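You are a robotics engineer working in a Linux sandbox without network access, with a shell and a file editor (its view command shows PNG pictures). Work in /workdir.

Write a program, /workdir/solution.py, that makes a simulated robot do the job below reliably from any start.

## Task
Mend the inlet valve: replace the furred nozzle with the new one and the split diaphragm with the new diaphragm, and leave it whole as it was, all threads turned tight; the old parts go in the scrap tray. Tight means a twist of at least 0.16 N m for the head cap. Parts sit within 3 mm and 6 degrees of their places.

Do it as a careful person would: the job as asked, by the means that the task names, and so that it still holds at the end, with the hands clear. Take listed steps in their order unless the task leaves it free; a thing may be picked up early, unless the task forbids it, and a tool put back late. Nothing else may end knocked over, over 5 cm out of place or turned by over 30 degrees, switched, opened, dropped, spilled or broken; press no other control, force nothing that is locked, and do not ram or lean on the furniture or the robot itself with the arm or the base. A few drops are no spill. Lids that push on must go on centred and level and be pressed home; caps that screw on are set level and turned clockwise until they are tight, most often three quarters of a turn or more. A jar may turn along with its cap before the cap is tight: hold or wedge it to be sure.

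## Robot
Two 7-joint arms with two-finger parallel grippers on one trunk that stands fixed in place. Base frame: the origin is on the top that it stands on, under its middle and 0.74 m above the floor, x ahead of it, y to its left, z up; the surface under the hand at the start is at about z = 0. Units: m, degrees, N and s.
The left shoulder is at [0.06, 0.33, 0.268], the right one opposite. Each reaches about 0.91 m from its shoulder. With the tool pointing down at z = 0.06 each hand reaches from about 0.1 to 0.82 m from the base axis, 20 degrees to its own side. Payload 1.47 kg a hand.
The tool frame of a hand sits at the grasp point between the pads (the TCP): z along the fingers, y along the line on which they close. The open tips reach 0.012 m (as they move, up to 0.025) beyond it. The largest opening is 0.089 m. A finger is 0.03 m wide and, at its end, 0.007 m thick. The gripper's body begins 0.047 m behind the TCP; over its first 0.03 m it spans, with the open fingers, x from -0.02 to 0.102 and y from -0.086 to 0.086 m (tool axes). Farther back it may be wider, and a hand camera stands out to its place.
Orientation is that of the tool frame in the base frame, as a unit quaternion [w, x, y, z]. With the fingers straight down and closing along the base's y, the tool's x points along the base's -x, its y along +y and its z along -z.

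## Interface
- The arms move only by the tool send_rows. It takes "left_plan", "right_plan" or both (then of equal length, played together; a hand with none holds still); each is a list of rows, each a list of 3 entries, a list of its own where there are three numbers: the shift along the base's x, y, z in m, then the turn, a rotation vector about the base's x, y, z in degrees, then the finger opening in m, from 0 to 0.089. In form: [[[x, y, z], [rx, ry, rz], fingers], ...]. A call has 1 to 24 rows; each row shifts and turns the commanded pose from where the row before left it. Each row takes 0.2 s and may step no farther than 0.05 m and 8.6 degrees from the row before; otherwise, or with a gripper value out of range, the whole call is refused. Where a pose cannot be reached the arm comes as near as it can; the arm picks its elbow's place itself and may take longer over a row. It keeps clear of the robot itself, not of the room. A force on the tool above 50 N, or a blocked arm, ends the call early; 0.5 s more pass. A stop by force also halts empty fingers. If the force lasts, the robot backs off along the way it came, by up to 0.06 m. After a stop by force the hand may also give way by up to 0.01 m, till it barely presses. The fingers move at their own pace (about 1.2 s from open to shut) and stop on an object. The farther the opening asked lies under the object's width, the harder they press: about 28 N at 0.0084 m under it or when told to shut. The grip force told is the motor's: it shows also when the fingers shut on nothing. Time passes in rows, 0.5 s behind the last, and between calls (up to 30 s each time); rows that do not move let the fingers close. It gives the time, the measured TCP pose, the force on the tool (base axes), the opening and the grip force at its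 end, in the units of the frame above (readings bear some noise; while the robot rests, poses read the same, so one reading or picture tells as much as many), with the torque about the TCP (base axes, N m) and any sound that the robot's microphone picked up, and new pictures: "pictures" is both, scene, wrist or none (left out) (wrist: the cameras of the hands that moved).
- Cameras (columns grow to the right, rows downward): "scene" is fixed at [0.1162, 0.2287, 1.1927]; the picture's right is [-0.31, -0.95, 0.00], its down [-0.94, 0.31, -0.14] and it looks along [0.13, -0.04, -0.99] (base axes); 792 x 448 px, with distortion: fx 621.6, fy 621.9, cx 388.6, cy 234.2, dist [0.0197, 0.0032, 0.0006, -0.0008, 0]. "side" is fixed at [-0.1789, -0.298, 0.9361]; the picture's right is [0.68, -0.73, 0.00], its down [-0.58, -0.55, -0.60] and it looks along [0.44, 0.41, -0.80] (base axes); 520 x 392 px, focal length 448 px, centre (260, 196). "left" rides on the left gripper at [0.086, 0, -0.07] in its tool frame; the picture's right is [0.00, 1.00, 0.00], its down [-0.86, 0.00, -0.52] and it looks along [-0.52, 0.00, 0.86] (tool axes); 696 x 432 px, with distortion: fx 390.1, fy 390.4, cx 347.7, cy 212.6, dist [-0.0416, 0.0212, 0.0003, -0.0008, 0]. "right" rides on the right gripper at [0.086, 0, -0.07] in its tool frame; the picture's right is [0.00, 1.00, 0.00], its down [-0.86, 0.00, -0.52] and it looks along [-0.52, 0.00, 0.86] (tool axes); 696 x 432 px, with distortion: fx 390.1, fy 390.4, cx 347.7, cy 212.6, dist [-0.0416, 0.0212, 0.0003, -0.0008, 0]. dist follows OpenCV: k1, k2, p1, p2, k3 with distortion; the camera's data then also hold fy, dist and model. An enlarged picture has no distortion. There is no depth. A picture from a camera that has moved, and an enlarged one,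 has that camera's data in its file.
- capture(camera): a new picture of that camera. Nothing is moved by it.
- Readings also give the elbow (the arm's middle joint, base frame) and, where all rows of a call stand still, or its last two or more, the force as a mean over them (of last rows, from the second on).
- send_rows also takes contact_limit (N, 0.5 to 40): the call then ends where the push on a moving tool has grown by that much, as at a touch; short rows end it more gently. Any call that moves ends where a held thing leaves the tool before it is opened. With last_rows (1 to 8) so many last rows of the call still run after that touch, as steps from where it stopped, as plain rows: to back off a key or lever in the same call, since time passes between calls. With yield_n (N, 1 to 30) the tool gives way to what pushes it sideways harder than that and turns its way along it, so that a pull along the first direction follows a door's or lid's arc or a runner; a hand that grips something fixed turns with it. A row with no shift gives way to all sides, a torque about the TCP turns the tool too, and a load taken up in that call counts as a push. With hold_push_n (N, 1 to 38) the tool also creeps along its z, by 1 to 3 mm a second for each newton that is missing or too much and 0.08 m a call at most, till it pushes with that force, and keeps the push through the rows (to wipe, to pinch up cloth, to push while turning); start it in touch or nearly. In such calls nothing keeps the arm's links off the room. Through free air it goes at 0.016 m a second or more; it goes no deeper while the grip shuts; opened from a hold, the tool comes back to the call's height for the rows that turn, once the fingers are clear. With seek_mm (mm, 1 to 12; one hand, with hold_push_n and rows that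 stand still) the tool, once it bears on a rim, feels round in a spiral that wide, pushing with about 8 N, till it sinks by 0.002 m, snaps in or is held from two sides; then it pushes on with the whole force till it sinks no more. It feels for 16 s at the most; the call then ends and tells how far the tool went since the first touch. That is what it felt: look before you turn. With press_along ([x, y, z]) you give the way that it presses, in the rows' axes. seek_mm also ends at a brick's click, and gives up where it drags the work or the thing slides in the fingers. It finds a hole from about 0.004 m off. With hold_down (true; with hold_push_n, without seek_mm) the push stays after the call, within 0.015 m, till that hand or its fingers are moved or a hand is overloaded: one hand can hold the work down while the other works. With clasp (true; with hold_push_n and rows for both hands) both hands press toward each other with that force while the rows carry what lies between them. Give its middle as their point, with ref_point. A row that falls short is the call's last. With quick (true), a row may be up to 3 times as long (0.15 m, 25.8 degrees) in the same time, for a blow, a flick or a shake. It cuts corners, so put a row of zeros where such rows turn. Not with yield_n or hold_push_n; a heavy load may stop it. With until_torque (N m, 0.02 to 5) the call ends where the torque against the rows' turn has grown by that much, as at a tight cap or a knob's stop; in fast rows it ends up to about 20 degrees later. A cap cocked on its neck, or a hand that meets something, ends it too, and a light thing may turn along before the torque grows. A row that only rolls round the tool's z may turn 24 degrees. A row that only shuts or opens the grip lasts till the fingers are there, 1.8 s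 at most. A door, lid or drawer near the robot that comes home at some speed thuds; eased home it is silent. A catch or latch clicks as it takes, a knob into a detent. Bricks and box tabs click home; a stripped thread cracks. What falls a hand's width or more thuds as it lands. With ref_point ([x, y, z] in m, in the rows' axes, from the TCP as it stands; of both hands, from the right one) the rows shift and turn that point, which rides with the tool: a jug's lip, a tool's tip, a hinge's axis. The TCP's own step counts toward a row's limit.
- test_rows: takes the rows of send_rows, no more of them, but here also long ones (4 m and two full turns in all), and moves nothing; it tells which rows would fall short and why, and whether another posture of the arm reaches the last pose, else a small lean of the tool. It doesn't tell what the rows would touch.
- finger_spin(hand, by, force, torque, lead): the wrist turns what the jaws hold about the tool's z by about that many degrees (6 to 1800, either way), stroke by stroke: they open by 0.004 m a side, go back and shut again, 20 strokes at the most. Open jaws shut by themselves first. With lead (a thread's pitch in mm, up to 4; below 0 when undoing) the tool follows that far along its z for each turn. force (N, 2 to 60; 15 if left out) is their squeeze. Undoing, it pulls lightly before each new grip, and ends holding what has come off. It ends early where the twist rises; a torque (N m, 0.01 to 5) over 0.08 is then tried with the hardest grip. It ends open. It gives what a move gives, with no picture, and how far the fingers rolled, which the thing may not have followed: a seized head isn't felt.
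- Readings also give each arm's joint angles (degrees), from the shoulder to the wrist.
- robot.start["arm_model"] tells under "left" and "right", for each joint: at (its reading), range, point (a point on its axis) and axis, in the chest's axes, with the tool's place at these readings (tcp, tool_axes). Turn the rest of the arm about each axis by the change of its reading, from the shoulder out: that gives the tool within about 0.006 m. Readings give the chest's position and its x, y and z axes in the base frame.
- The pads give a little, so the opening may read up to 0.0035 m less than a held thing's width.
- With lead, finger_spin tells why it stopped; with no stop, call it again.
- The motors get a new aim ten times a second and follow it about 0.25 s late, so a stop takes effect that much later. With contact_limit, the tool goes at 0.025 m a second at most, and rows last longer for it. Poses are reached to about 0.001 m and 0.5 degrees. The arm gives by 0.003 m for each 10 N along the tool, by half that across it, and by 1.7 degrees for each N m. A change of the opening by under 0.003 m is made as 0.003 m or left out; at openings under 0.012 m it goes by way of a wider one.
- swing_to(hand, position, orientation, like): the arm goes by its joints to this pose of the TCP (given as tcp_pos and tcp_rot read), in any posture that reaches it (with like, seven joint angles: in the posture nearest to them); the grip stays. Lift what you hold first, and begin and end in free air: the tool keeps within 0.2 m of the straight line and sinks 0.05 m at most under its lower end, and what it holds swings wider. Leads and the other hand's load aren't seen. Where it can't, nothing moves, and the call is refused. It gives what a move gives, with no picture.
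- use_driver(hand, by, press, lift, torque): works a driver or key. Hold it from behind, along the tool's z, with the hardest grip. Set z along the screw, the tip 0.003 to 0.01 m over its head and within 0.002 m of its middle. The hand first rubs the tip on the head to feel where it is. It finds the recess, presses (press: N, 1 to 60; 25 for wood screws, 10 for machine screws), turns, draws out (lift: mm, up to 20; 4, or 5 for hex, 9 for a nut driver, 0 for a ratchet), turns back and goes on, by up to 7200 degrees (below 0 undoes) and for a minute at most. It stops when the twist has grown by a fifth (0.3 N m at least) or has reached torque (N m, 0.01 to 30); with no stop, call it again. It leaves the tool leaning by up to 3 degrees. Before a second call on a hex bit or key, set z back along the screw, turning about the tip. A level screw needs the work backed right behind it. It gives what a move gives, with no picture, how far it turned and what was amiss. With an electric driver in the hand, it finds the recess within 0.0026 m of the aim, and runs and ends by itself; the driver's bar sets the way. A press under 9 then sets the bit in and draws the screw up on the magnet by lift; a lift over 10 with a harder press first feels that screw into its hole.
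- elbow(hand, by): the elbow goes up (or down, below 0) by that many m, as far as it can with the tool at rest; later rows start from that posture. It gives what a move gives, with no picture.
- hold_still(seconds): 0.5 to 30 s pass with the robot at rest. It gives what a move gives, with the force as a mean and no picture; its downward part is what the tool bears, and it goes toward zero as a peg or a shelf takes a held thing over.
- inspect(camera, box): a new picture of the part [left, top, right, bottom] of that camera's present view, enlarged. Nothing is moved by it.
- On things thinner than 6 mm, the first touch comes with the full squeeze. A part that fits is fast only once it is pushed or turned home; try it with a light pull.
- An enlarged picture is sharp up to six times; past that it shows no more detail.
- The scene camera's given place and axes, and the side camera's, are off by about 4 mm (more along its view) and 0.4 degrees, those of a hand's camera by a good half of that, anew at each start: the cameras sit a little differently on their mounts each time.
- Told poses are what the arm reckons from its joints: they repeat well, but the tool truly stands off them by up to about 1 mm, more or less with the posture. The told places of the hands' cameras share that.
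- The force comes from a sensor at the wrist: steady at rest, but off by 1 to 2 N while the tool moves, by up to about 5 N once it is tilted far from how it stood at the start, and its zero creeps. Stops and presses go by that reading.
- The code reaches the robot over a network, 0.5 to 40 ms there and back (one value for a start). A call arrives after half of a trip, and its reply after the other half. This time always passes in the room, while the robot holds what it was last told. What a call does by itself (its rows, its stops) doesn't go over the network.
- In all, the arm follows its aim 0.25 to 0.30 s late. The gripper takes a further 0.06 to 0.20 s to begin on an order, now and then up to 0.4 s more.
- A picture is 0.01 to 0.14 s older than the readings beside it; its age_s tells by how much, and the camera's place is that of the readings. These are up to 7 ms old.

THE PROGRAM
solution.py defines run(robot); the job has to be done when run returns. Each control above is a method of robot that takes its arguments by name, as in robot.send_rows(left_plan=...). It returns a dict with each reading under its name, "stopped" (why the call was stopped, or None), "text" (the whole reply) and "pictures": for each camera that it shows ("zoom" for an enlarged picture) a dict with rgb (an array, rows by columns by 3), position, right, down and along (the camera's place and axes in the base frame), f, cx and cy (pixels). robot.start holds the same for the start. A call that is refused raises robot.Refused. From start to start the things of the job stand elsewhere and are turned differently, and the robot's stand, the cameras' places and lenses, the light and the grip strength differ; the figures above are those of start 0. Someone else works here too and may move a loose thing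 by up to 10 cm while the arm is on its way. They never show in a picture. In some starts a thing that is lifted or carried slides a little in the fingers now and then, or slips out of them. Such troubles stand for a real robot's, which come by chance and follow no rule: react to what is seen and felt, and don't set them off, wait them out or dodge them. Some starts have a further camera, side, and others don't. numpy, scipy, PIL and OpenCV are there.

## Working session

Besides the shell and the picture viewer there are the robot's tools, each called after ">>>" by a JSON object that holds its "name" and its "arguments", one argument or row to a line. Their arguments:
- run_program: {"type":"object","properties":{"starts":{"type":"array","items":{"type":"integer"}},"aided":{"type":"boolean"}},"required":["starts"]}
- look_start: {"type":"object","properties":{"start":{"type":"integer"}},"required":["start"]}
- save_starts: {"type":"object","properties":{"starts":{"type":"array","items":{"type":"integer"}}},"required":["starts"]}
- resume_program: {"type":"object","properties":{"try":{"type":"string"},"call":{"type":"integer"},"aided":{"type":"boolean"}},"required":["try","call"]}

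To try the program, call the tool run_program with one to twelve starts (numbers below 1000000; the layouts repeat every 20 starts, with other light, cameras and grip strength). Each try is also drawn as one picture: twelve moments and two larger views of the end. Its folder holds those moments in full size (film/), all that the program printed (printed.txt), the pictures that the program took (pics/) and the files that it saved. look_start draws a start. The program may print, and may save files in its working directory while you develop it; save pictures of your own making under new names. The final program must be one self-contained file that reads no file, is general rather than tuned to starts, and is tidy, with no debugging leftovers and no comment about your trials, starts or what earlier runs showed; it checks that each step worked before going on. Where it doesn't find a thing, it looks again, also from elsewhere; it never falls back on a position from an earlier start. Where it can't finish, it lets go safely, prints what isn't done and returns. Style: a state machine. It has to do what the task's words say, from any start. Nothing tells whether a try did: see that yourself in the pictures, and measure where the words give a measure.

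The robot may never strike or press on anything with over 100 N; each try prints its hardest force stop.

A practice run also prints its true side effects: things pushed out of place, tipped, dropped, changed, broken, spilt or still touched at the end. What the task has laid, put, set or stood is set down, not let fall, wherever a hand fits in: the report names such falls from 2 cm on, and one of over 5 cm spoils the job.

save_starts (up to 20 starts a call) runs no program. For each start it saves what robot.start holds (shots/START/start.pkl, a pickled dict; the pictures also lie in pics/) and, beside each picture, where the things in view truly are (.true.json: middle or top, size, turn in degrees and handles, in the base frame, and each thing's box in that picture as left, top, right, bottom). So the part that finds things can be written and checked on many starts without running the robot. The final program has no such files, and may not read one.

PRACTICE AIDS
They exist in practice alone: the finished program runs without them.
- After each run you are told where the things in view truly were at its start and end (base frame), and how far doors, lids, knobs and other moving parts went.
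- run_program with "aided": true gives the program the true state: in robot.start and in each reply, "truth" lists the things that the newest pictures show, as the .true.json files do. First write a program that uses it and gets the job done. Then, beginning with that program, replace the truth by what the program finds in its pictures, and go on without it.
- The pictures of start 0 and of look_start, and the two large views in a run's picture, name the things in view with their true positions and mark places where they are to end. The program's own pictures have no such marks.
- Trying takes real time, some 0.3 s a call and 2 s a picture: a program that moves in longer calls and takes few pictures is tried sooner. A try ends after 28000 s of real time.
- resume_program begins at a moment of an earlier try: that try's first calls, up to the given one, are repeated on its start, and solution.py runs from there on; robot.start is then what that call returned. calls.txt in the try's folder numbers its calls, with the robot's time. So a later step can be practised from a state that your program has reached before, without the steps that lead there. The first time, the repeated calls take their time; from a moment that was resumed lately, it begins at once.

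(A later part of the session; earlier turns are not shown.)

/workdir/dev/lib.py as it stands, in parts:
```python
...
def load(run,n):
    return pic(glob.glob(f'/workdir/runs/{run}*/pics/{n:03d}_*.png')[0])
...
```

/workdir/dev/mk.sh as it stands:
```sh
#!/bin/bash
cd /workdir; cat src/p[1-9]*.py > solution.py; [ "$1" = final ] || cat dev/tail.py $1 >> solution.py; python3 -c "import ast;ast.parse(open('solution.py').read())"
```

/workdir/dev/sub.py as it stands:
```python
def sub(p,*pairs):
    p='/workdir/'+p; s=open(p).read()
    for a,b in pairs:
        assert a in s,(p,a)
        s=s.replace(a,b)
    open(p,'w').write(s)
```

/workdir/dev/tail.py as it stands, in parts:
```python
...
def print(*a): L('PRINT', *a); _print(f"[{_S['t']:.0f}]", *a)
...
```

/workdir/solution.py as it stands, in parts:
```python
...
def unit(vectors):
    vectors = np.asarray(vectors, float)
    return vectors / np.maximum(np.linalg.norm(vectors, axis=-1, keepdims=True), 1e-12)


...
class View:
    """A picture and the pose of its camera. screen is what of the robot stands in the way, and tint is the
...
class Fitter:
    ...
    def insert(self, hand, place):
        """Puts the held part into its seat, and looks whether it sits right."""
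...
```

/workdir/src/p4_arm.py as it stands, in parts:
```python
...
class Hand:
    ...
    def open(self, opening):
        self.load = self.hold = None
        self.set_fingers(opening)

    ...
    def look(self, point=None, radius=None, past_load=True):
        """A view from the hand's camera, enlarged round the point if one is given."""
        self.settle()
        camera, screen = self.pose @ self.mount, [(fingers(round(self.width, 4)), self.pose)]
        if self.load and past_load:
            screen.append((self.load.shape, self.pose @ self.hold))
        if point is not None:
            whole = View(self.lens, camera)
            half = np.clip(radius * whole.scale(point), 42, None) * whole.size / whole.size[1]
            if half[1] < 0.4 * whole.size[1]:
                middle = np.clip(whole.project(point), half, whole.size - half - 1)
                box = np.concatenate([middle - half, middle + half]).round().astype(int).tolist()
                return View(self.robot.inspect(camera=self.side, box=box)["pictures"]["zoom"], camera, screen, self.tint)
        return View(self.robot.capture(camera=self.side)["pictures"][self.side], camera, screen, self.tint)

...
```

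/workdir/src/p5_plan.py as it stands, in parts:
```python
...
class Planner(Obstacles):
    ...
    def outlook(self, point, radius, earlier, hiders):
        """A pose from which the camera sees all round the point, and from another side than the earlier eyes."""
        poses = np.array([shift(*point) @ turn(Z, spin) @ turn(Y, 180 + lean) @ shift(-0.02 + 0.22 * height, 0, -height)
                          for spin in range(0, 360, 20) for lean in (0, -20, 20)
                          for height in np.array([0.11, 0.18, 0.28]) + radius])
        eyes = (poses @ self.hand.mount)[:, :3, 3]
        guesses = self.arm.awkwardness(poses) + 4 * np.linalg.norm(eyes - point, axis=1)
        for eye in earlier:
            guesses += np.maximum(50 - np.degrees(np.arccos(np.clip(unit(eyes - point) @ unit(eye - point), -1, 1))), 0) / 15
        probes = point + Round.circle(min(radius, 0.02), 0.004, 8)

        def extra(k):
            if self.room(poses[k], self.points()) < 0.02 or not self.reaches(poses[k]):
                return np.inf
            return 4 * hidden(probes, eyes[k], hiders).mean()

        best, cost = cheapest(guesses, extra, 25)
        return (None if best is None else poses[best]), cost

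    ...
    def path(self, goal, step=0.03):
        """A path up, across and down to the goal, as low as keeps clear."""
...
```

```bash
cd /workdir; cat src/p7_job.py
```

```text
# ------------------------------------------------------------------------------------------- handling

TIGHT = 0.25    # N m: the twist that the cap is given


class Thread(Enum):
    FREE = "the cap is off its thread"
    ENGAGED = "the cap is on its thread"
    TIGHT = "the cap has been given its twist"


class Fitter:
    """Takes parts, carries them, sets them down or into the valve, and turns the cap."""

    def __init__(self, bench):
        self.bench = bench
        self.thread = Thread.ENGAGED

    def choose(self, part, starts, goals):
        """The best way to pick a part up for one of the goals, with the first of its grips that serves, or None."""
        hands = sorted(self.bench.hands, key=lambda hand: hand.arm.awkwardness(starts.poses, spun=False).min())
        for grip in part.kind.grips:
            best, bound = None, 12.0
            for hand in hands:
                pick = self.bench.planner(hand, part).pick(grip, starts, goals, bound - 0.5 * hand.idle)
                if pick:
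                    best, bound = pick, pick.cost + 0.5 * hand.idle
            if best:
                return best
        return None

    def present_places(self, part):
        return Places(part.alike(part.pose), 0.0, self.bench.seat_of(part)[1] if part.fitted else Z)

    def seat_places(self, part):
        home, way = self.bench.seat_of(part)
        return Places(part.alike(home), 0.0, way)

    def tray_places(self, part):
        bench = self.bench
        others = [other.middle for other in bench.parts if other is not part]
        poses, costs = [], []
        for x, y, rest in itertools.product((-36, 0, 36), (-12, 0, 12), part.resting(part.kind.rests)):
            point = apply(bench.tray.pose, (x * MM, y * MM, TRAY_FLOOR))
            if all(length(point - other) > 0.04 for other in others):
                poses.append(shift(*point) @ rest)
                costs.append(0.0 if x else 0.3)
        return Places(np.array(poses), np.array(costs))

    def table_places(self, part):
        """Sets of places on the table, the best first: in the part's usual rest, tipped so that it falls into
        that, in another rest from which it can be brought to those, and in any rest at all."""
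        bench, kind = self.bench, part.kind
        goals = [bench.spots(part, kind.rests[:1])]
        yield goals[0]
        if kind.tips:
            goals.append(bench.spots(part, kind.tips, above=6 * MM))
            yield goals[1]
        others = bench.spots(part, kind.rests[1:])
        if bench.holder(part) or self.choose(part, self.present_places(part), others):
            for goal in goals:
                costs = others.costs
                for _ in range(4):
                    if not (pick := self.choose(part, Places(others.poses, costs), goal)):
                        break
                    yield Places(part.alike(pick.start))
                    costs = np.where(others.poses[:, :3, 2] @ pick.start[:3, 2] > 0.85, np.inf, costs)
            yield others

    def sight_seat(self, hand, part):
        """Looks at a part's seat and corrects where the valve is. Gives the shift that this makes."""
        bench, seat = self.bench, part.seat
        valve = bench.valve.pose
        shape = Shape(*seat.host.solids, *(part.shape.at(inverse(valve) @ part.pose) if part.fitted else ()))
        view = hand.look(apply(valve, seat.mouth), 0.04)
        fit = Fit(shape, valve, [view], (3, 3, 0, 0, 0, 0), bench.scene(part))
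        if fit.support < 0.25 or fit.share < 0.15:
            raise Unseen(f"the seat of the {part.name} does not show")
        correction = fit.pose @ inverse(valve)
        for thing in (bench.valve, *(other for other in bench.parts if other.fitted)):
            thing.pose = correction @ thing.pose
        return correction

    def sight_loose(self, hand, thing):
        """Looks at a loose thing and corrects where it is. Gives the shift that this makes."""
        fit = self.bench.sighting(thing, thing.pose, [hand.look(thing.middle, thing.radius + 8 * MM)], thing.slack)
        if fit.merit < 0.35:
            thing.measured = False
            raise Trouble(f"the {thing.name} is not where it was")
        correction, thing.pose = fit.pose @ inverse(thing.pose), fit.pose
        return correction

    def sight_load(self, hand):
        """Looks how the part sits between the fingers. They squash a soft one, whose tilt then cannot be told."""
        part, pose = hand.load, hand.pose @ hand.hold
        view = hand.look(apply(pose, part.shape.middle), part.radius + 8 * MM, past_load=False)
        squashed = hand.pose @ np.diag([1, min((hand.width + 0.2 * MM) / part.grip.width, 1), 1, 1]) @ hand.hold
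        across = hand.pose[:3, 1]
        falling = aligning(hand.pose[:3, 2], across * across[2] - Z) @ hand.pose
        slack = (0.3, 0.3, 6, 0, 0 if part.grip.soft else 10, 0)
        fit = Fit(part.shape, squashed, [view], slack, self.bench.scene(), falling)
        if fit.support < 0.25:
            raise Unseen(f"the {part.name} does not show between the fingers")
        seen = fit.pose @ inverse(squashed) @ pose
        if apart(seen, pose) > 2 * MM or length(turn_between(seen, pose)) > 4:
            hand.hold = inverse(hand.pose) @ seen

    def reach_round(self, hand, part, tool):
        """Brings the open fingers round a part, after a last look at it."""
        hand.opening = part.grip.opening
        self.bench.travel(hand, backed(tool, HOVER), tool)
        tool = (self.sight_seat if part.fitted else self.sight_loose)(hand, part) @ tool
        hand.go_straight(backed(tool, HOVER - 12 * MM))
        if hand.follow(line(hand.aim, tool, 4 * MM), contact_limit=5):
            hand.go_straight(backed(tool, HOVER), 0.01)
            part.measured = part.fitted
            raise Trouble(f"the fingers met something on their way round the {part.name}")

    def take(self, part, pick):
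        """Picks a part up, out of its seat if it is in it."""
        hand, part.grip = pick.hand, pick.grip
        way, depth = (self.bench.seat_of(part)[1], part.seat.depth) if part.fitted else (Z, 0.0)
        self.reach_round(hand, part, pick.tool)
        hand.close_on(part)
        hand.load, hand.hold = part, inverse(hand.aim) @ part.pose
        if hand.follow(line(hand.aim, shift(*way * (depth + 10 * MM)) @ hand.aim, 4 * MM), contact_limit=15):
            self.let_go(hand)
            part.measured = part.fitted
            if part is self.bench.cap and part.fitted:
                self.thread = Thread.ENGAGED
            raise Trouble(f"the {part.name} does not come free")
        part.fitted = part.suspect = False

    def bring(self, part, choices):
        """Has a hand hold a part for the first of some sets of places that it can go to. Gives hand and place."""
        bench = self.bench
        for places in choices:
            if not bench.holder(part) and (pick := self.choose(part, self.present_places(part), places)):
                self.take(part, pick)
            if hand := bench.holder(part):
                place, _ = bench.planner(hand).visit(places, inverse(hand.hold), part.grip)
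                if place is not None:
                    return hand, place
        raise NoGrip(f"no grip suits the {part.name} as it is")

    def let_go(self, hand):
        """Opens the fingers and draws them back."""
        part = hand.load
        part.pose, part.remedy = hand.pose @ hand.hold, None
        hand.open(part.grip.opening)
        hand.go_straight(backed(hand.aim, HOVER), 0.01)

    def set_down(self, hand, place, floor=None):
        """Sets the held part down gently in a place on the table or on a loose floor."""
        part, tool = hand.load, place @ inverse(hand.hold)
        rests = part.settled(place, (0.0, TRAY_FLOOR)) is not None
        self.bench.travel(hand, raised(tool, 0.035), tool, backed(tool, HOVER))
        if floor:
            place = self.sight_loose(hand, floor) @ place
        with suppress(Unseen):
            self.sight_load(hand)
        tool = place @ inverse(hand.hold)
        if hand.follow(line(hand.aim, raised(tool, 6 * MM), 4 * MM), contact_limit=3):
            if hand.pose[2, 3] > tool[2, 3] + 12 * MM:
                self.bench.shun(place)
                raise Trouble(f"something is in the way of the {part.name}")
        else:
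            hand.feel(raised(tool, -6 * MM if rests else 0.0), 2.0)
        part.measured = False
        self.let_go(hand)
        if rests:
            part.pose, part.measured = place, True
            self.sight_loose(hand, part)

    def insert(self, hand, place):
        """Puts the held part into its seat, and looks whether it sits right."""
        bench, part, seat = self.bench, hand.load, hand.load.seat
        way, tool = bench.seat_of(part)[1], place @ inverse(hand.hold)
        peek = backed(shift(*way * (seat.depth + 10 * MM)) @ tool, 0.03)
        aside = peek @ shift(*(apply(inverse(peek) @ bench.valve.pose, seat.mouth)[:2] - seat.sight))
        planner = bench.planner(hand)
        if planner.room(aside, planner.points()) > 6 * MM and planner.reaches(aside):
            peek = aside
        bench.travel(hand, peek, tool, backed(tool, HOVER))
        with suppress(Unseen):
            place = self.sight_seat(hand, part) @ place
        self.sight_load(hand)
        tool = place @ inverse(hand.hold)
        hand.go(planner.path(shift(*way * (seat.depth + 6 * MM)) @ tool, 0.012))
        hand.feel(shift(*way * -3 * MM) @ tool, 4.0)
        if not self.press_home(hand, place, way):
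            hand.go_straight(shift(*way * (seat.depth + 8 * MM)) @ hand.aim, 4 * MM)
            raise Misfit(f"the {part.name} does not go into its seat")
        part.measured = False
        self.let_go(hand)
        view = hand.look(part.middle, part.radius + 14 * MM)
        bench.check_seat(part, [view])
        if part.suspect:
            bench.check_seat(part, [view, bench.view_of(part.middle, part.radius, 14 * MM, [view.eye])])
        if part.suspect:
            raise Misfit(f"the {part.name} does not sit right")

    def press_home(self, hand, place, way):
        """Feels round for the seat while the held part stands short of its place. Tells whether it gets there."""
        def short_and_wide():
            offset = (hand.pose @ hand.hold)[:3, 3] - place[:3, 3]
            return offset @ way, length(np.cross(offset, way))

        allowed, before = hand.load.seat.short, np.inf
        if short_and_wide()[0] > allowed:
            with suppress(Unseen):
                self.sight_load(hand)
        short, wide = short_and_wide()[0], 0.0
        while allowed < short < before - MM and wide < 3 * MM:
            hand.seek(-way)
            before, (short, wide) = short, short_and_wide()
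        return short < allowed + 1.5 * MM and wide < 6 * MM

    def put_aside(self, part):
        self.set_down(*self.bring(part, self.table_places(part)))

    def scrap(self, part):
        self.set_down(*self.bring(part, [self.tray_places(part)]), self.bench.tray)

    def fit(self, part):
        self.insert(*self.bring(part, [self.seat_places(part)]))

    def push(self, part):
        """Pushes a part that cannot be taken where it lies along the table, with the shut fingers."""
        part.remedy = None
        hand, poses = self.bench.best_hand(lambda hand: self.bench.planner(hand, part).push(part))
        if poses is None:
            part.measured = False
            raise Trouble(f"no hand gets behind the {part.name}")
        start, end = poses
        hand.set_fingers(0.0)
        self.bench.travel(hand, backed(start, HOVER), start, end)
        part.measured = False
        if not hand.feel(start, 4.0, 4 * MM):
            hand.feel(end, 8.0, 4 * MM)
            part.pose = shift(*(hand.pose - start)[:2, 3] * 0.8) @ part.pose
        hand.go_straight(backed(hand.aim, HOVER), 0.01)

    @contextmanager
    def hand_round(self, cap):
        """Keeps a hand round the cap in the valve. Gives it and the tool's pose in the cap's frame."""
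        hand, tool = self.bench.best_hand(lambda hand: self.bench.planner(hand, cap).twisting_grip(cap))
        if tool is None:
            raise Trouble("no hand can turn the cap")
        self.reach_round(hand, cap, tool)
        self.thread = Thread.ENGAGED
        try:
            yield hand, inverse(cap.pose) @ hand.aim
        finally:
            hand.open(cap.grip.opening)
            hand.go_straight(backed(hand.aim, HOVER))

    def turns_in(self, cap):
        """By how many turns the cap is reckoned to be down its thread."""
        return (self.bench.seat_of(cap)[0][2, 3] - cap.pose[2, 3]) / CAP_LEAD

    def twist(self, hand, grasp, start, end, step, **limits):
        """Turns the gripped cap from one angle to another, following its thread. Tells whether that was stopped."""
        cap, before = self.bench.cap, hand.pose
        turns_in = self.turns_in(cap)
        goal = raised(cap.pose, np.clip((end - start) / 360, turns_in - CAP_TURNS, turns_in) * CAP_LEAD)
        stopped = hand.follow(line(hand.aim, goal @ turn(Z, end) @ grasp, 0.01, step), **limits)
        turned = turn_between(before, hand.pose)[2] / 360
        cap.pose = raised(cap.pose, np.clip(turned, turns_in - CAP_TURNS, turns_in) * CAP_LEAD)
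        return stopped

    def regrip(self, hand, grasp, at):
        """Grips the cap anew at an angle. Gives what the twist read while the fingers were open."""
        cap = self.bench.cap
        hand.open(cap.grip.opening)
        hand.go(line(hand.aim, cap.pose @ turn(Z, at) @ grasp, 0.01, 22))
        hand.settle()
        zero = hand.torque[2]
        hand.close_on(cap)
        return zero

    @staticmethod
    def lifts(hand):
        """Whether what the hand grips follows a light pull."""
        hand.settle()
        rest, force = hand.aim, hand.force[2]
        hand.follow([raised(rest, k * MM) for k in (1, 2, 3)])
        hand.settle()
        pull = force - hand.force[2]
        hand.follow([rest])
        return pull < 2.5

    def unscrew(self, cap):
        """Turns the cap until a light pull lifts it, and leaves it there."""
        with self.hand_round(cap) as (hand, grasp):
            for _ in range(28):
                self.regrip(hand, grasp, -STROKE)
                if self.twist(hand, grasp, -STROKE, STROKE, 15, until_torque=1.2):
                    raise Trouble("the cap does not turn")
                if self.turns_in(cap) < 0.04 and self.lifts(hand):
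                    self.thread = Thread.FREE
                    return
            raise Trouble("the cap does not come off its thread")

    def tighten(self, cap):
        """Runs the cap down its thread, and then creeps up to the twist that it needs."""
        with self.hand_round(cap) as (hand, grasp):
            for _ in range(28):
                zero = self.regrip(hand, grasp, STROKE)
                step = 10 if self.turns_in(cap) < CAP_TURNS - 0.6 else 4
                if not self.twist(hand, grasp, STROKE, -STROKE, step, until_torque=0.08):
                    hand.settle()
                    if hand.torque[2] - zero < 0.07:
                        continue
                for at in np.arange(turn_between(cap.pose @ grasp, hand.aim)[2], -STROKE - 10, -2):
                    hand.settle()
                    if hand.torque[2] - zero > TIGHT:
                        cap.suspect = self.turns_in(cap) < CAP_TURNS - 0.5
                        if cap.suspect:
                            raise Misfit("the cap sticks before it is down")
                        self.thread = Thread.TIGHT
                        return
                    self.twist(hand, grasp, at, at - 2, 3)
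            cap.suspect = True
            raise Misfit("the cap does not get tight")


# -------------------------------------------------------------------------------------- state machine

class State(Enum):
    SURVEY = "survey the table"
    FIND = "find the {}"
    UNSCREW = "unscrew the {}"
    PUT_ASIDE = "put the {} aside"
    PUSH = "push the {} into the open"
    SCRAP = "put the {} in the scrap tray"
    FIT = "fit the {}"
    TIGHTEN = "tighten the {}"
    CHECK = "check the finished work"
    DONE = "nothing"


class Job:
    """The state machine. Each state acts on one thing; what is then known of the things decides the next state."""

    TRIES, STEPS = 8, 100

    def __init__(self, robot):
        self.bench = Bench(robot)
        self.fitter = fitter = Fitter(self.bench)
        self.troubles = (Trouble, robot.Refused)
        self.failures = Counter()
        self.surveyed = self.checked = False
        self.actions = {State.SURVEY: self.survey, State.FIND: self.find, State.UNSCREW: fitter.unscrew,
                        State.PUT_ASIDE: fitter.put_aside, State.PUSH: fitter.push, State.SCRAP: fitter.scrap,
                        State.FIT: fitter.fit, State.TIGHTEN: fitter.tighten, State.CHECK: self.check}

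    @property
    def stack(self):
        """The parts in the valve, the innermost first."""
        return [part for part in self.bench.parts if part.fitted]

    def next_state(self):
        """The next state and its thing. A part left in the fingers by a failure gets every second try as it is."""
        bench = self.bench
        if not self.surveyed:
            return State.SURVEY, bench.valve
        for thing in (*bench.parts, bench.tray):
            if not thing.measured:
                return State.FIND, thing
        state, part = self.next_work()
        for other in bench.parts:
            if other.remedy:
                return other.remedy, other
            if bench.holder(other) and (other is not part or self.failures[state, part] % 2 == 0):
                return State.PUT_ASIDE, other
        return state, part

    def next_work(self):
        """Strips the valve down to what may stay in it, and builds it up from there."""
        bench, stack = self.bench, self.stack
        wanted = [part for part in bench.parts if part not in bench.scrap]
        for part in bench.scrap:
            if not part.fitted and (bench.holder(part) or not bench.in_tray(part)):
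                return State.SCRAP, part
        for part in wanted:
            if not part.fitted and not bench.holder(part) and part.middle[2] > BODY.low[2]:
                return State.PUT_ASIDE, part
        if stack != wanted[:len(stack)] or any(part.suspect for part in stack):
            if stack[-1] is bench.cap and self.fitter.thread is not Thread.FREE:
                return State.UNSCREW, bench.cap
            return State.SCRAP if stack[-1] in bench.scrap else State.PUT_ASIDE, stack[-1]
        if bench.cap.fitted and self.fitter.thread is not Thread.TIGHT:
            return State.TIGHTEN, bench.cap
        if stack != wanted:
            return State.FIT, wanted[len(stack)]
        return State.DONE if self.checked else State.CHECK, bench.valve

    def survey(self, valve):
        bench = self.bench
        for hand in bench.hands:
            hand.go_straight(raised(hand.aim, max(hand.home[2, 3] - hand.aim[2, 3], 0)))
        for hand in bench.hands:
            hand.swing_home()
        views = bench.tour()
        valve.shape = WHOLE_VALVE
        if not bench.locate(valve, views):
            raise Trouble("the valve is nowhere to be seen")
        for thing in (bench.leaflet, bench.tray, bench.block):
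            bench.locate(thing, views)
        valve.shape = STAND
        for part in bench.parts:
            if part not in bench.spares:
                part.pose = valve.pose @ (CAP_POSE if part is bench.cap else part.seat.pose)
                part.fitted = part.measured = True
        bench.map_table(views)
        self.surveyed = True

    def find(self, thing):
        if isinstance(thing, Part):
            self.bench.find(thing)
        elif not self.bench.locate(thing, self.bench.tour()):
            raise Trouble(f"the {thing.name} is nowhere to be seen")

    def check(self, valve):
        """Looks once more at the tray and at the top of the valve."""
        bench = self.bench
        view = bench.view_of(bench.tray.middle, bench.tray.radius, 0.01)
        for thing in (bench.tray, *bench.scrap):
            thing.measured = bench.sighting(thing, thing.pose, [view], thing.slack).merit > 0.35
        view = bench.view_of(apply(valve.pose, PIN_SEAT.mouth), 0.06, 1.0)
        for part in (bench.float, bench.pin):
            bench.check_seat(part, [view])
        self.checked = True

    def react(self, state, part, trouble):
        """Notes what a failure with a part calls for, beyond another try."""
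        count, below = self.failures[state, part], [other for other in self.stack if other is not part]
        if isinstance(trouble, Misfit) and count % 2 == 0 and below:
            below[-1].suspect = True
        if state not in (State.PUT_ASIDE, State.SCRAP, State.FIT) or part.fitted:
            return
        stuck = count % 3 == 0 or (isinstance(trouble, NoGrip) and state is State.PUT_ASIDE)
        if stuck and not self.bench.holder(part) and part.middle[2] < BODY.low[2]:
            part.remedy = State.PUSH
        elif isinstance(trouble, (NoGrip, Misfit)):
            part.remedy = State.PUT_ASIDE

    def let_go_safely(self):
        """Sets down what a hand still holds, wherever it first touches if need be, and takes both hands away."""
        for hand in self.bench.hands:
            if hand.load:
                with suppress(*self.troubles):
                    self.fitter.put_aside(hand.load)
            if hand.load:
                with suppress(*self.troubles):
                    hand.feel(raised(hand.aim, -hand.aim[2, 3]), 2.0, 5 * MM)
                    self.fitter.let_go(hand)
        for hand in self.bench.hands:
            with suppress(*self.troubles):
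                self.bench.park(hand)

    def undone(self):
        bench = self.bench
        steps = [(State.SCRAP, part) for part in bench.scrap
                 if not (part.measured and bench.tray.measured and bench.in_tray(part))]
        steps += [(State.FIT, part) for part in bench.parts
                  if part not in bench.scrap and not (part.fitted and part.measured)]
        if self.fitter.thread is not Thread.TIGHT:
            steps.append((State.TIGHTEN, bench.cap))
        return [state.value.format(thing.name) for state, thing in steps] or [State.CHECK.value]

    def run(self):
        for _ in range(self.STEPS):
            state, thing = step = self.next_state()
            if state is State.DONE or self.failures[step] >= self.TRIES:
                break
            try:
                self.actions[state](thing)
            except self.troubles as trouble:
                print(f"Could not {state.value.format(thing.name)}: {trouble}.")
                self.failures[step] += 1
                self.react(state, thing, trouble)
        self.let_go_safely()
        print("The valve is mended." if state is State.DONE else "Not done: " + "; ".join(self.undone()) + ".")


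def run(robot):
    Job(robot).run()
```

```bash
cd /workdir; dev/mk.sh final; awk 'length>120{print FILENAME": "FNR": "length}' src/*.py; python3 -m pyflakes solution.py 2>&1 | head; wc solution.py; cat dev/sub.py dev/lg.sh
```

```text
src/p4_arm.py: 222: 121
src/p5_plan.py: 204: 125
python3.13: No module named pyflakes
  2104  12475 103996 solution.py
def sub(p,*pairs):
    p='/workdir/'+p; s=open(p).read()
    for a,b in pairs:
        assert a in s,(p,a)
        s=s.replace(a,b)
    open(p,'w').write(s)
#!/bin/bash
# usage: lg.sh run from-pattern lines
sed -n "/${2:-.}/,\$p" /workdir/runs/$1/log.txt | sed 's/merit -1.00 //; s/  */ /g; s/az,spin,lean/a/; s/ -\?0\.\([] ]\)/ 0\1/g' | cut -c1-${4:-190} | head -${3:-50}
```

```bash
cd /workdir; python3 - <<'E'
import sys; sys.path.insert(0,'dev')
from sub import sub
sub('src/p4_arm.py',('''                return View(self.robot.inspect(camera=self.side, box=box)["pictures"]["zoom"], camera, screen, self.tint)
''','''                zoom = self.robot.inspect(camera=self.side, box=box)["pictures"]["zoom"]
                return View(zoom, camera, screen, self.tint)
'''))
sub('src/p5_plan.py',('''            guesses += np.maximum(50 - np.degrees(np.arccos(np.clip(unit(eyes - point) @ unit(eye - point), -1, 1))), 0) / 15
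''','''            parallax = np.degrees(np.arccos(np.clip(unit(eyes - point) @ unit(eye - point), -1, 1)))
            guesses += np.maximum(50 - parallax, 0) / 15
'''))
E
dev/mk.sh final; awk 'length>120' solution.py; cp solution.py /tmp/final_022.py
```

```text
(no output)
```

>>> {"name": "run_program", "arguments": {
  "starts": [100,101,102,103,104,105,106,107,108,109,110,111]
}}

```text
start 100: the program ran to its end; ended at 827 s after 518 calls; force stops 0; side effects: none; picture: runs/022_start100/film.png
truly, at the start (base frame, m): new nozzle middle [0.488, 0.216, 0.014], turned -126.0 degrees; new diaphragm middle [0.261, 0.242, 0.007], turned 151.0 degrees; float arm middle [0.33, 0.077, 0.147], turned -90.0 degrees; pivot pin middle [0.327, 0.115, 0.177], turned -90.0 degrees; head cap middle [0.33, 0.175, 0.141], turned -90.0 degrees; scrap tray top [0.253, -0.18, 0.004], turned -87.0 degrees; leaflet middle [0.519, 0.473, 0.133], turned -89.0 degrees
truly, at the end (base frame, m): new nozzle middle [0.33, 0.175, 0.127], turned -81.0 degrees; new diaphragm middle [0.33, 0.175, 0.148], turned 74.0 degrees; float arm middle [0.33, 0.077, 0.147], turned -90.0 degrees; pivot pin middle [0.327, 0.116, 0.177], turned -89.0 degrees; head cap middle [0.33, 0.175, 0.142], turned -81.0 degrees; furred nozzle middle [0.255, -0.215, 0.018], turned 1.0 degrees; split diaphragm middle [0.263, -0.144, 0.011], turned -60.0 degrees; scrap tray top [0.253, -0.18, 0.004], turned -87.0 degrees; leaflet middle [0.519, 0.473, 0.133], turned -89.0 degrees
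The valve is mended.

start 101: the program ran to its end; ended at 760 s after 510 calls; force stops 0; side effects: none; picture: runs/022_start101/film.png
truly, at the start (base frame, m): new nozzle middle [0.383, 0.048, 0.014], turned 74.0 degrees; new diaphragm middle [0.263, 0.045, 0.007], turned -54.0 degrees; float arm middle [0.28, -0.123, 0.147], turned -90.0 degrees; pivot pin middle [0.277, -0.085, 0.177], turned -90.0 degrees; head cap middle [0.28, -0.025, 0.141], turned -90.0 degrees; scrap tray top [0.197, -0.349, 0.004], turned -108.0 degrees; leaflet middle [0.531, 0.16, 0.133], turned -90.0 degrees; spares block middle [0.317, 0.182, 0.009], turned -116.0 degrees
truly, at the end (base frame, m): new nozzle middle [0.281, -0.025, 0.127], turned 90.0 degrees; new diaphragm middle [0.28, -0.025, 0.148], turned -106.0 degrees; float arm middle [0.28, -0.123, 0.147], turned -90.0 degrees; pivot pin middle [0.277, -0.085, 0.177], turned -89.0 degrees; head cap middle [0.28, -0.025, 0.141], turned -86.0 degrees; furred nozzle middle [0.199, -0.388, 0.018], turned -179.0 degrees; split diaphragm middle [0.22, -0.32, 0.011], turned -150.0 degrees; scrap tray top [0.197, -0.349, 0.004], turned -108.0 degrees
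The valve is mended.

start 102: the program ran to its end; ended at 816 s after 523 calls; force stops 0; side effects: none; picture: runs/022_start102/film.png
truly, at the start (base frame, m): new nozzle middle [0.34, 0.242, 0.014], turned 163.0 degrees; new diaphragm middle [0.337, 0.122, 0.011], turned 99.0 degrees; float arm middle [0.28, 0.027, 0.147], turned -90.0 degrees; pivot pin middle [0.277, 0.065, 0.177], turned -90.0 degrees; head cap middle [0.28, 0.125, 0.141], turned -90.0 degrees; scrap tray top [0.247, -0.258, 0.004], turned -81.0 degrees; spares block middle [0.172, 0.263, 0.009], turned -117.0 degrees
truly, at the end (base frame, m): new nozzle middle [0.28, 0.124, 0.127], turned 133.0 degrees; seat ring middle [0.28, 0.124, 0.133], turned 105.0 degrees; new diaphragm middle [0.28, 0.124, 0.148], turned 56.0 degrees; float arm middle [0.281, 0.027, 0.147], turned -90.0 degrees; pivot pin middle [0.277, 0.065, 0.177], turned -92.0 degrees; head cap middle [0.28, 0.125, 0.142], turned -83.0 degrees; furred nozzle middle [0.264, -0.291, 0.018], turned -14.0 degrees; split diaphragm middle [0.253, -0.22, 0.011], turned 135.0 degrees; scrap tray top [0.247, -0.257, 0.004], turned -81.0 degrees
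The valve is mended.

start 103: the program ran to its end; ended at 781 s after 513 calls; force stops 0; side effects: none; picture: runs/022_start103/film.png
truly, at the start (base frame, m): new nozzle middle [0.432, -0.035, 0.014], turned -51.0 degrees; new diaphragm middle [0.254, -0.015, 0.007], turned -65.0 degrees; float arm middle [0.33, -0.023, 0.147], turned -90.0 degrees; pivot pin middle [0.327, 0.015, 0.177], turned -90.0 degrees; head cap middle [0.33, 0.075, 0.141], turned -90.0 degrees; scrap tray top [0.397, -0.235, 0.004], turned -55.0 degrees; scrap tray middle [0.397, -0.235, 0.015], turned -55.0 degrees; leaflet middle [0.593, 0.243, 0.133], turned -96.0 degrees
truly, at the end (base frame, m): new nozzle middle [0.33, 0.074, 0.127], turned -39.0 degrees; new diaphragm middle [0.33, 0.075, 0.148], turned -119.0 degrees; float arm middle [0.331, -0.023, 0.147], turned -90.0 degrees; pivot pin middle [0.327, 0.015, 0.177], turned -91.0 degrees; head cap middle [0.33, 0.075, 0.141], turned -83.0 degrees; furred nozzle middle [0.429, -0.256, 0.018], turned -135.0 degrees; split diaphragm middle [0.386, -0.198, 0.011], turned -121.0 degrees; scrap tray top [0.397, -0.234, 0.004], turned -55.0 degrees
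The valve is mended.

start 104: the program ran to its end; ended at 872 s after 571 calls; force stops 0; side effects: none; picture: runs/022_start104/film.png
truly, at the start (base frame, m): new nozzle middle [0.454, -0.153, 0.014], turned -139.0 degrees; new diaphragm middle [0.386, 0.153, 0.007], turned 53.0 degrees; float arm middle [0.33, -0.173, 0.147], turned -90.0 degrees; pivot pin middle [0.327, -0.135, 0.177], turned -90.0 degrees; head cap middle [0.33, -0.075, 0.141], turned -90.0 degrees; scrap tray top [0.246, -0.447, 0.004], turned -55.0 degrees; scrap tray middle [0.246, -0.447, 0.015], turned -55.0 degrees; leaflet middle [0.61, 0.152, 0.133], turned -93.0 degrees; spares block middle [0.198, -0.029, 0.009], turned -95.0 degrees
truly, at the end (base frame, m): new nozzle middle [0.33, -0.074, 0.127], turned -18.0 degrees; new diaphragm middle [0.33, -0.075, 0.148], turned 36.0 degrees; float arm middle [0.331, -0.173, 0.147], turned -90.0 degrees; pivot pin middle [0.327, -0.135, 0.177], turned -91.0 degrees; head cap middle [0.33, -0.075, 0.142], turned -82.0 degrees; furred nozzle middle [0.238, -0.454, 0.018], turned -165.0 degrees; split diaphragm middle [0.276, -0.469, 0.011], turned -166.0 degrees; scrap tray top [0.246, -0.447, 0.004], turned -55.0 degrees
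Could not fit the new nozzle: the new nozzle is not where it was.
Could not fit the new nozzle: no grip suits the new nozzle as it is.
Could not fit the new nozzle: no grip suits the new nozzle as it is.
Could not fit the new nozzle: no grip suits the new nozzle as it is.
The valve is mended.

start 105: the program ran to its end; ended at 835 s after 529 calls; force stops 0; side effects: none; picture: runs/022_start105/film.png
truly, at the start (base frame, m): new nozzle middle [0.251, 0.089, 0.014], turned 165.0 degrees; new diaphragm middle [0.416, 0.256, 0.007], turned 127.0 degrees; float arm middle [0.33, 0.077, 0.147], turned -90.0 degrees; pivot pin middle [0.327, 0.115, 0.177], turned -90.0 degrees; head cap middle [0.33, 0.175, 0.141], turned -90.0 degrees; scrap tray top [0.242, -0.195, 0.004], turned -125.0 degrees; spares block middle [0.267, 0.333, 0.009], turned -66.0 degrees; leaflet middle [0.64, 0.431, 0.133], turned -94.0 degrees
truly, at the end (base frame, m): new nozzle middle [0.331, 0.175, 0.127], turned -90.0 degrees; new diaphragm middle [0.331, 0.175, 0.148], turned 110.0 degrees; float arm middle [0.33, 0.077, 0.147], turned -90.0 degrees; pivot pin middle [0.327, 0.115, 0.177], turned -88.0 degrees; head cap middle [0.33, 0.175, 0.142], turned -4.0 degrees; furred nozzle middle [0.234, -0.186, 0.018], turned 14.0 degrees; split diaphragm middle [0.27, -0.175, 0.011], turned 0.0 degrees; scrap tray top [0.242, -0.195, 0.004], turned -125.0 degrees
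The valve is mended.

start 106: the program ran to its end; ended at 874 s after 583 calls; force stops 0; side effects: none; picture: runs/022_start106/film.png
truly, at the start (base frame, m): new nozzle middle [0.193, 0.054, 0.014], turned 110.0 degrees; new diaphragm middle [0.267, 0.128, 0.007], turned 75.0 degrees; float arm middle [0.33, 0.077, 0.147], turned -90.0 degrees; pivot pin middle [0.327, 0.115, 0.177], turned -90.0 degrees; head cap middle [0.33, 0.175, 0.141], turned -90.0 degrees; scrap tray top [0.45, -0.175, 0.004], turned -98.0 degrees; scrap tray middle [0.45, -0.175, 0.015], turned -98.0 degrees; leaflet middle [0.521, 0.479, 0.133], turned -74.0 degrees; spares block middle [0.194, 0.339, 0.009], turned -69.0 degrees
truly, at the end (base frame, m): new nozzle middle [0.33, 0.175, 0.127], turned 126.0 degrees; new diaphragm middle [0.33, 0.175, 0.148], turned -171.0 degrees; float arm middle [0.331, 0.077, 0.147], turned -89.0 degrees; pivot pin middle [0.327, 0.115, 0.177], turned -89.0 degrees; head cap middle [0.33, 0.175, 0.142], turned -80.0 degrees; furred nozzle middle [0.434, -0.209, 0.018], turned -105.0 degrees; split diaphragm middle [0.443, -0.138, 0.011], turned -105.0 degrees; scrap tray top [0.45, -0.175, 0.004], turned -98.0 degrees; leaflet middle [0.521, 0.479, 0.133], turned -74.0 degrees
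Could not fit the seat ring: the seat ring slipped out of the fingers.
Could not fit the seat ring: the seat ring slipped out of the fingers.
Could not fit the new diaphragm: the new diaphragm slipped out of the fingers.
The valve is mended.

start 107: the program ran to its end; ended at 860 s after 572 calls; force stops 0; side effects: none; picture: runs/022_start107/film.png
truly, at the start (base frame, m): new nozzle middle [0.51, 0.005, 0.014], turned 95.0 degrees; new diaphragm middle [0.212, 0.272, 0.015], turned -88.0 degrees; float arm middle [0.33, -0.023, 0.147], turned -90.0 degrees; pivot pin middle [0.327, 0.015, 0.177], turned -90.0 degrees; head cap middle [0.33, 0.075, 0.141], turned -90.0 degrees; scrap tray top [0.234, -0.29, 0.004], turned -81.0 degrees; leaflet middle [0.59, 0.327, 0.133], turned -79.0 degrees; spares block middle [0.263, 0.275, 0.009], turned -115.0 degrees
truly, at the end (base frame, m): new nozzle middle [0.33, 0.076, 0.127], turned 125.0 degrees; new diaphragm middle [0.329, 0.075, 0.148], turned -33.0 degrees; float arm middle [0.331, -0.023, 0.147], turned -90.0 degrees; pivot pin middle [0.327, 0.015, 0.177], turned -92.0 degrees; head cap middle [0.33, 0.075, 0.142], turned -77.0 degrees; furred nozzle middle [0.253, -0.324, 0.018], turned 135.0 degrees; split diaphragm middle [0.24, -0.252, 0.011], turned -31.0 degrees; scrap tray top [0.234, -0.29, 0.004], turned -81.0 degrees
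Could not fit the new diaphragm: the new diaphragm does not sit right.
Could not put the new diaphragm aside: the fingers met something on their way round the new diaphragm.
Could not put the new diaphragm aside: the fingers met something on their way round the new diaphragm.
Could not put the new diaphragm aside: the fingers met something on their way round the new diaphragm.
The valve is mended.

start 108: the program ran to its end; ended at 837 s after 537 calls; force stops 0; side effects: none; picture: runs/022_start108/film.png
truly, at the start (base frame, m): new nozzle middle [0.165, 0.222, 0.014], turned 88.0 degrees; new diaphragm middle [0.081, 0.193, 0.007], turned -164.0 degrees; float arm middle [0.18, -0.123, 0.147], turned -90.0 degrees; pivot pin middle [0.177, -0.085, 0.177], turned -90.0 degrees; head cap middle [0.18, -0.025, 0.141], turned -90.0 degrees; scrap tray top [0.201, -0.351, 0.004], turned -82.0 degrees; leaflet middle [0.422, 0.221, 0.133], turned -70.0 degrees; scrap tray middle [0.201, -0.351, 0.015], turned -82.0 degrees; spares block middle [0.183, 0.129, 0.009], turned -115.0 degrees
truly, at the end (base frame, m): new nozzle middle [0.18, -0.024, 0.127], turned 148.0 degrees; new diaphragm middle [0.18, -0.024, 0.148], turned -148.0 degrees; float arm middle [0.181, -0.123, 0.147], turned -90.0 degrees; pivot pin middle [0.177, -0.085, 0.177], turned -91.0 degrees; head cap middle [0.18, -0.025, 0.141], turned -83.0 degrees; furred nozzle middle [0.209, -0.314, 0.018], turned -149.0 degrees; split diaphragm middle [0.217, -0.385, 0.011], turned -167.0 degrees; scrap tray top [0.201, -0.351, 0.004], turned -82.0 degrees
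Could not fit the head cap: the head cap is not where it was.
The valve is mended.

start 109: the program ran to its end; ended at 991 s after 624 calls; force stops 0; side effects: none; picture: runs/022_start109/film.png
truly, at the start (base frame, m): new nozzle middle [0.105, -0.006, 0.014], turned 78.0 degrees; new diaphragm middle [0.143, -0.162, 0.007], turned 126.0 degrees; float arm middle [0.23, -0.123, 0.147], turned -90.0 degrees; pivot pin middle [0.227, -0.085, 0.177], turned -90.0 degrees; head cap middle [0.23, -0.025, 0.141], turned -90.0 degrees; scrap tray top [0.316, -0.355, 0.004], turned -100.0 degrees; scrap tray middle [0.316, -0.355, 0.015], turned -100.0 degrees
truly, at the end (base frame, m): new nozzle middle [0.229, -0.025, 0.127], turned 79.0 degrees; new diaphragm middle [0.231, -0.024, 0.148], turned 106.0 degrees; float arm middle [0.23, -0.123, 0.147], turned -90.0 degrees; pivot pin middle [0.227, -0.085, 0.177], turned -96.0 degrees; head cap middle [0.23, -0.025, 0.142], turned -81.0 degrees; furred nozzle middle [0.322, -0.392, 0.018], turned -165.0 degrees; split diaphragm middle [0.335, -0.322, 0.011], turned -150.0 degrees; scrap tray top [0.316, -0.355, 0.004], turned -100.0 degrees
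Could not fit the pivot pin: the pivot pin does not go into its seat.
Could not fit the pivot pin: the pivot pin does not go into its seat.
The valve is mended.

start 110: the program ran to its end; ended at 800 s after 511 calls; force stops 0; side effects: none; picture: runs/022_start110/film.png
truly, at the start (base frame, m): new nozzle middle [0.191, 0.203, 0.014], turned 0.0 degrees; new diaphragm middle [0.404, 0.104, 0.007], turned 118.0 degrees; float arm middle [0.33, 0.077, 0.147], turned -90.0 degrees; pivot pin middle [0.327, 0.115, 0.177], turned -90.0 degrees; head cap middle [0.33, 0.175, 0.141], turned -90.0 degrees; scrap tray top [0.181, -0.096, 0.004], turned -67.0 degrees; spares block middle [0.227, 0.317, 0.009], turned -79.0 degrees
truly, at the end (base frame, m): new nozzle middle [0.33, 0.175, 0.127], turned -16.0 degrees; new diaphragm middle [0.33, 0.175, 0.148], turned 109.0 degrees; float arm middle [0.331, 0.077, 0.147], turned -90.0 degrees; pivot pin middle [0.327, 0.115, 0.177], turned -89.0 degrees; head cap middle [0.33, 0.175, 0.142], turned -75.0 degrees; furred nozzle middle [0.207, -0.124, 0.018], turned 119.0 degrees; split diaphragm middle [0.179, -0.06, 0.011], turned -135.0 degrees; scrap tray top [0.181, -0.096, 0.004], turned -67.0 degrees
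The valve is mended.

start 111: the program ran to its end; ended at 831 s after 551 calls; force stops 0; side effects: none; picture: runs/022_start111/film.png
truly, at the start (base frame, m): new nozzle middle [0.346, -0.074, 0.008], turned 90.0 degrees; new diaphragm middle [0.174, -0.086, 0.007], turned 53.0 degrees; float arm middle [0.28, -0.073, 0.147], turned -90.0 degrees; pivot pin middle [0.277, -0.035, 0.177], turned -90.0 degrees; head cap middle [0.28, 0.025, 0.141], turned -90.0 degrees; scrap tray top [0.231, -0.282, 0.004], turned -89.0 degrees; leaflet middle [0.549, 0.239, 0.133], turned -89.0 degrees; spares block middle [0.294, 0.161, 0.009], turned -89.0 degrees; scrap tray middle [0.231, -0.282, 0.015], turned -89.0 degrees
truly, at the end (base frame, m): new nozzle middle [0.28, 0.025, 0.127], turned 48.0 degrees; new diaphragm middle [0.281, 0.026, 0.148], turned 59.0 degrees; float arm middle [0.281, -0.073, 0.147], turned -90.0 degrees; pivot pin middle [0.277, -0.035, 0.177], turned -91.0 degrees; head cap middle [0.28, 0.025, 0.142], turned 12.0 degrees; furred nozzle middle [0.244, -0.318, 0.018], turned -150.0 degrees; split diaphragm middle [0.242, -0.246, 0.011], turned -136.0 degrees; scrap tray top [0.231, -0.282, 0.004], turned -89.0 degrees
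Could not fit the new nozzle: no grip suits the new nozzle as it is.
Could not fit the new nozzle: no grip suits the new nozzle as it is.
The valve is mended.
```

```bash
cd /workdir; ls runs/022_start105; ls runs/022_start105/film; tail -42 runs/022_start105/calls.txt | cut -c1-200 | head -5; python3 - <<'E'
import glob,pickle,re
for r in sorted(glob.glob('runs/01[89]_*'))+sorted(glob.glob('runs/020_*')):
    try:
        f=pickle.load(open(r+'/fits.pkl','rb'))
    except Exception as e: continue
    t=f[-1]['truth'].get('head cap')
    tq=[l for l in open(r+'/log.txt') if 'torques' in l]
    print(r[5:], t and (t['yaw'], round(t['centre'][2],4), {k:v for k,v in t.items() if k not in('name','centre','yaw','size','box','tilt')}), tq[-1].strip()[-70:] if tq else None)
E
```

```text
calls.txt
film
film.png
pics
printed.txt
solution.py
00_0s.png
01_27s.png
02_86s.png
03_113s.png
04_147s.png
05_204s.png
06_254s.png
07_357s.png
08_453s.png
09_559s.png
10_771s.png
11_835s.png
488 763.5 s inspect
489 763.6 s capture
490 765.7 s send_rows
491 771.0 s send_rows
492 772.2 s send_rows
018_start20 (-45.0, 0.029, {'foot_top_z': [0.0, 0.059]}) None
018_start21 (-78.0, 0.142, {'foot_top_z': [0.112, 0.171]}) 75o-1 3.93:-10 3.94:10 3.94:10 3.95:14 3.95:15 3.96:14 3.97:17 3.97:22
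018_start22 (-90.0, 0.141, {'foot_top_z': [0.112, 0.171]}) None
018_start23 (10.0, 0.142, {'foot_top_z': [0.112, 0.171]}) .76o0 3.94:-11 3.95:11 3.95:15 3.96:14 3.96:17 3.97:21 3.97:20 3.98:25
018_start26 (-168.0, 0.142, {'foot_top_z': [0.112, 0.171]})  3.74:4 3.74o0 3.94:-7 3.94:13 3.95:12 3.95:16 3.96:15 3.97:17 3.97:23
018_start27 (101.0, 0.142, {'foot_top_z': [0.112, 0.171]}) 75:-1 3.75o-1 3.95:-15 3.95:14 3.96:15 3.96:17 3.97:21 3.98:21 3.98:22
018_start28 (-90.0, 0.141, {'foot_top_z': [0.112, 0.171]}) None
018_start29 (-77.0, 0.142, {'foot_top_z': [0.112, 0.171]}) 3.75:2 3.75o2 3.95:-12 3.95:15 3.96:15 3.96:16 3.97:20 3.97:19 3.98:25
018_start31 (-78.0, 0.142, {'foot_top_z': [0.112, 0.171]}) 3.75:-3 3.75o-2 3.95:-14 3.95:8 3.96:8 3.96:12 3.97:14 3.97:19 3.98:22
018_start37 (-79.0, 0.142, {'foot_top_z': [0.112, 0.171]}) .94:12 3.95:13 3.95:15 3.96:20 3.96:19 3.97:22 3.97:22 3.98:23 3.98:25
018_start38 (-35.0, 0.142, {'foot_top_z': [0.112, 0.171]}) .75o-1 3.94:-11 3.94:5 3.95:11 3.95:14 3.96:16 3.96:19 3.97:19 3.98:24
018_start39 (-90.0, 0.141, {'foot_top_z': [0.112, 0.171]}) None
019_start30 (-85.0, 0.142, {'foot_top_z': [0.112, 0.171]}) .95:13 3.96:13 3.96:16 3.97:18 3.97:22 3.98:22 3.98:24 3.99:24 3.99:29
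019_start32 (-79.0, 0.142, {'foot_top_z': [0.112, 0.171]}) 94:-11 3.94:14 3.95:-10 3.95:16 3.96:18 3.96:22 3.97:1 3.97:25 3.98:28
019_start33 (-82.0, 0.142, {'foot_top_z': [0.112, 0.171]}) 95:-13 3.95:12 3.96:13 3.96:15 3.97:19 3.97:20 3.98:24 3.99:23 3.99:26
019_start34 (-84.0, 0.142, {'foot_top_z': [0.112, 0.171]}) .94:10 3.95:13 3.95:15 3.96:18 3.96:19 3.97:21 3.97:22 3.98:24 3.98:26
019_start35 (7.0, 0.142, {'foot_top_z': [0.112, 0.171]}) 94:-11 3.94:11 3.95:11 3.95:14 3.96:17 3.96:18 3.97:21 3.97:24 3.98:27
019_start36 (-16.0, 0.142, {'foot_top_z': [0.112, 0.171]}) .94:17 3.95:20 3.95:21 3.96:23 3.96:21 3.97:26 3.98:27 3.98:29 3.98:34
019_start40 (-8.0, 0.029, {'foot_top_z': [0.0, 0.059]}) None
019_start42 (-63.0, 0.142, {'foot_top_z': [0.112, 0.171]}) .94:12 3.95:13 3.95:16 3.96:16 3.96:18 3.97:23 3.98:19 3.98:25 3.99:29
019_start47 (-77.0, 0.142, {'foot_top_z': [0.112, 0.171]}) 94:-12 3.94:11 3.95:13 3.95:16 3.96:16 3.97:18 3.97:23 3.98:24 3.98:25
019_start48 (-89.0, 0.029, {'foot_top_z': [0.0, 0.059]}) None
019_start49 (21.0, 0.142, {'foot_top_z': [0.112, 0.171]}) 93:-10 3.94:-2 3.94:11 3.95:12 3.95:12 3.96:10 3.96:19 3.97:20 3.97:26
019_start59 (-78.0, 0.142, {'foot_top_z': [0.112, 0.171]}) .94:11 3.95:16 3.95:19 3.96:13 3.96:20 3.97:24 3.97:26 3.98:26 3.98:29
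020_start60 (-35.0, 0.029, {'foot_top_z': [0.0, 0.059]}) None
020_start61 (-80.0, 0.026, {'foot_top_z': [-0.008, 0.059]}) None
020_start62 (-29.0, 0.029, {'foot_top_z': [0.0, 0.059]}) None
020_start63 (-112.0, 0.029, {'foot_top_z': [0.0, 0.059]}) None
020_start64 (-81.0, 0.142, {'foot_top_z': [0.112, 0.171]}) .94:10 3.94:13 3.95:14 3.95:16 3.96:18 3.96:19 3.97:22 3.98:24 3.98:27
020_start65 (-98.0, 0.142, {'foot_top_z': [0.112, 0.171]}) 3.93:9 3.94:12 3.94:15 3.95:13 3.95:12 3.96:19 3.97:16 3.97:21 3.98:28
020_start66 (6.0, 0.142, {'foot_top_z': [0.112, 0.171]}) .94:11 3.95:14 3.95:11 3.96:16 3.96:17 3.97:21 3.97:23 3.98:23 3.98:29
020_start67 (74.0, 0.029, {'foot_top_z': [0.0, 0.059]}) None
020_start68 (-51.0, 0.142, {'foot_top_z': [0.112, 0.171]})  3.94:9 3.95:0 3.95:10 3.96:19 3.96:12 3.97:15 3.97:16 3.98:20 3.98:28
020_start69 (-78.0, 0.142, {'foot_top_z': [0.112, 0.171]}) .75o0 3.94:-11 3.95:11 3.95:14 3.96:12 3.96:15 3.97:14 3.98:17 3.98:26
020_start70 (-14.0, 0.029, {'foot_top_z': [0.0, 0.059]}) None
020_start71 (-150.0, 0.029, {'foot_top_z': [0.0, 0.059]}) None
```

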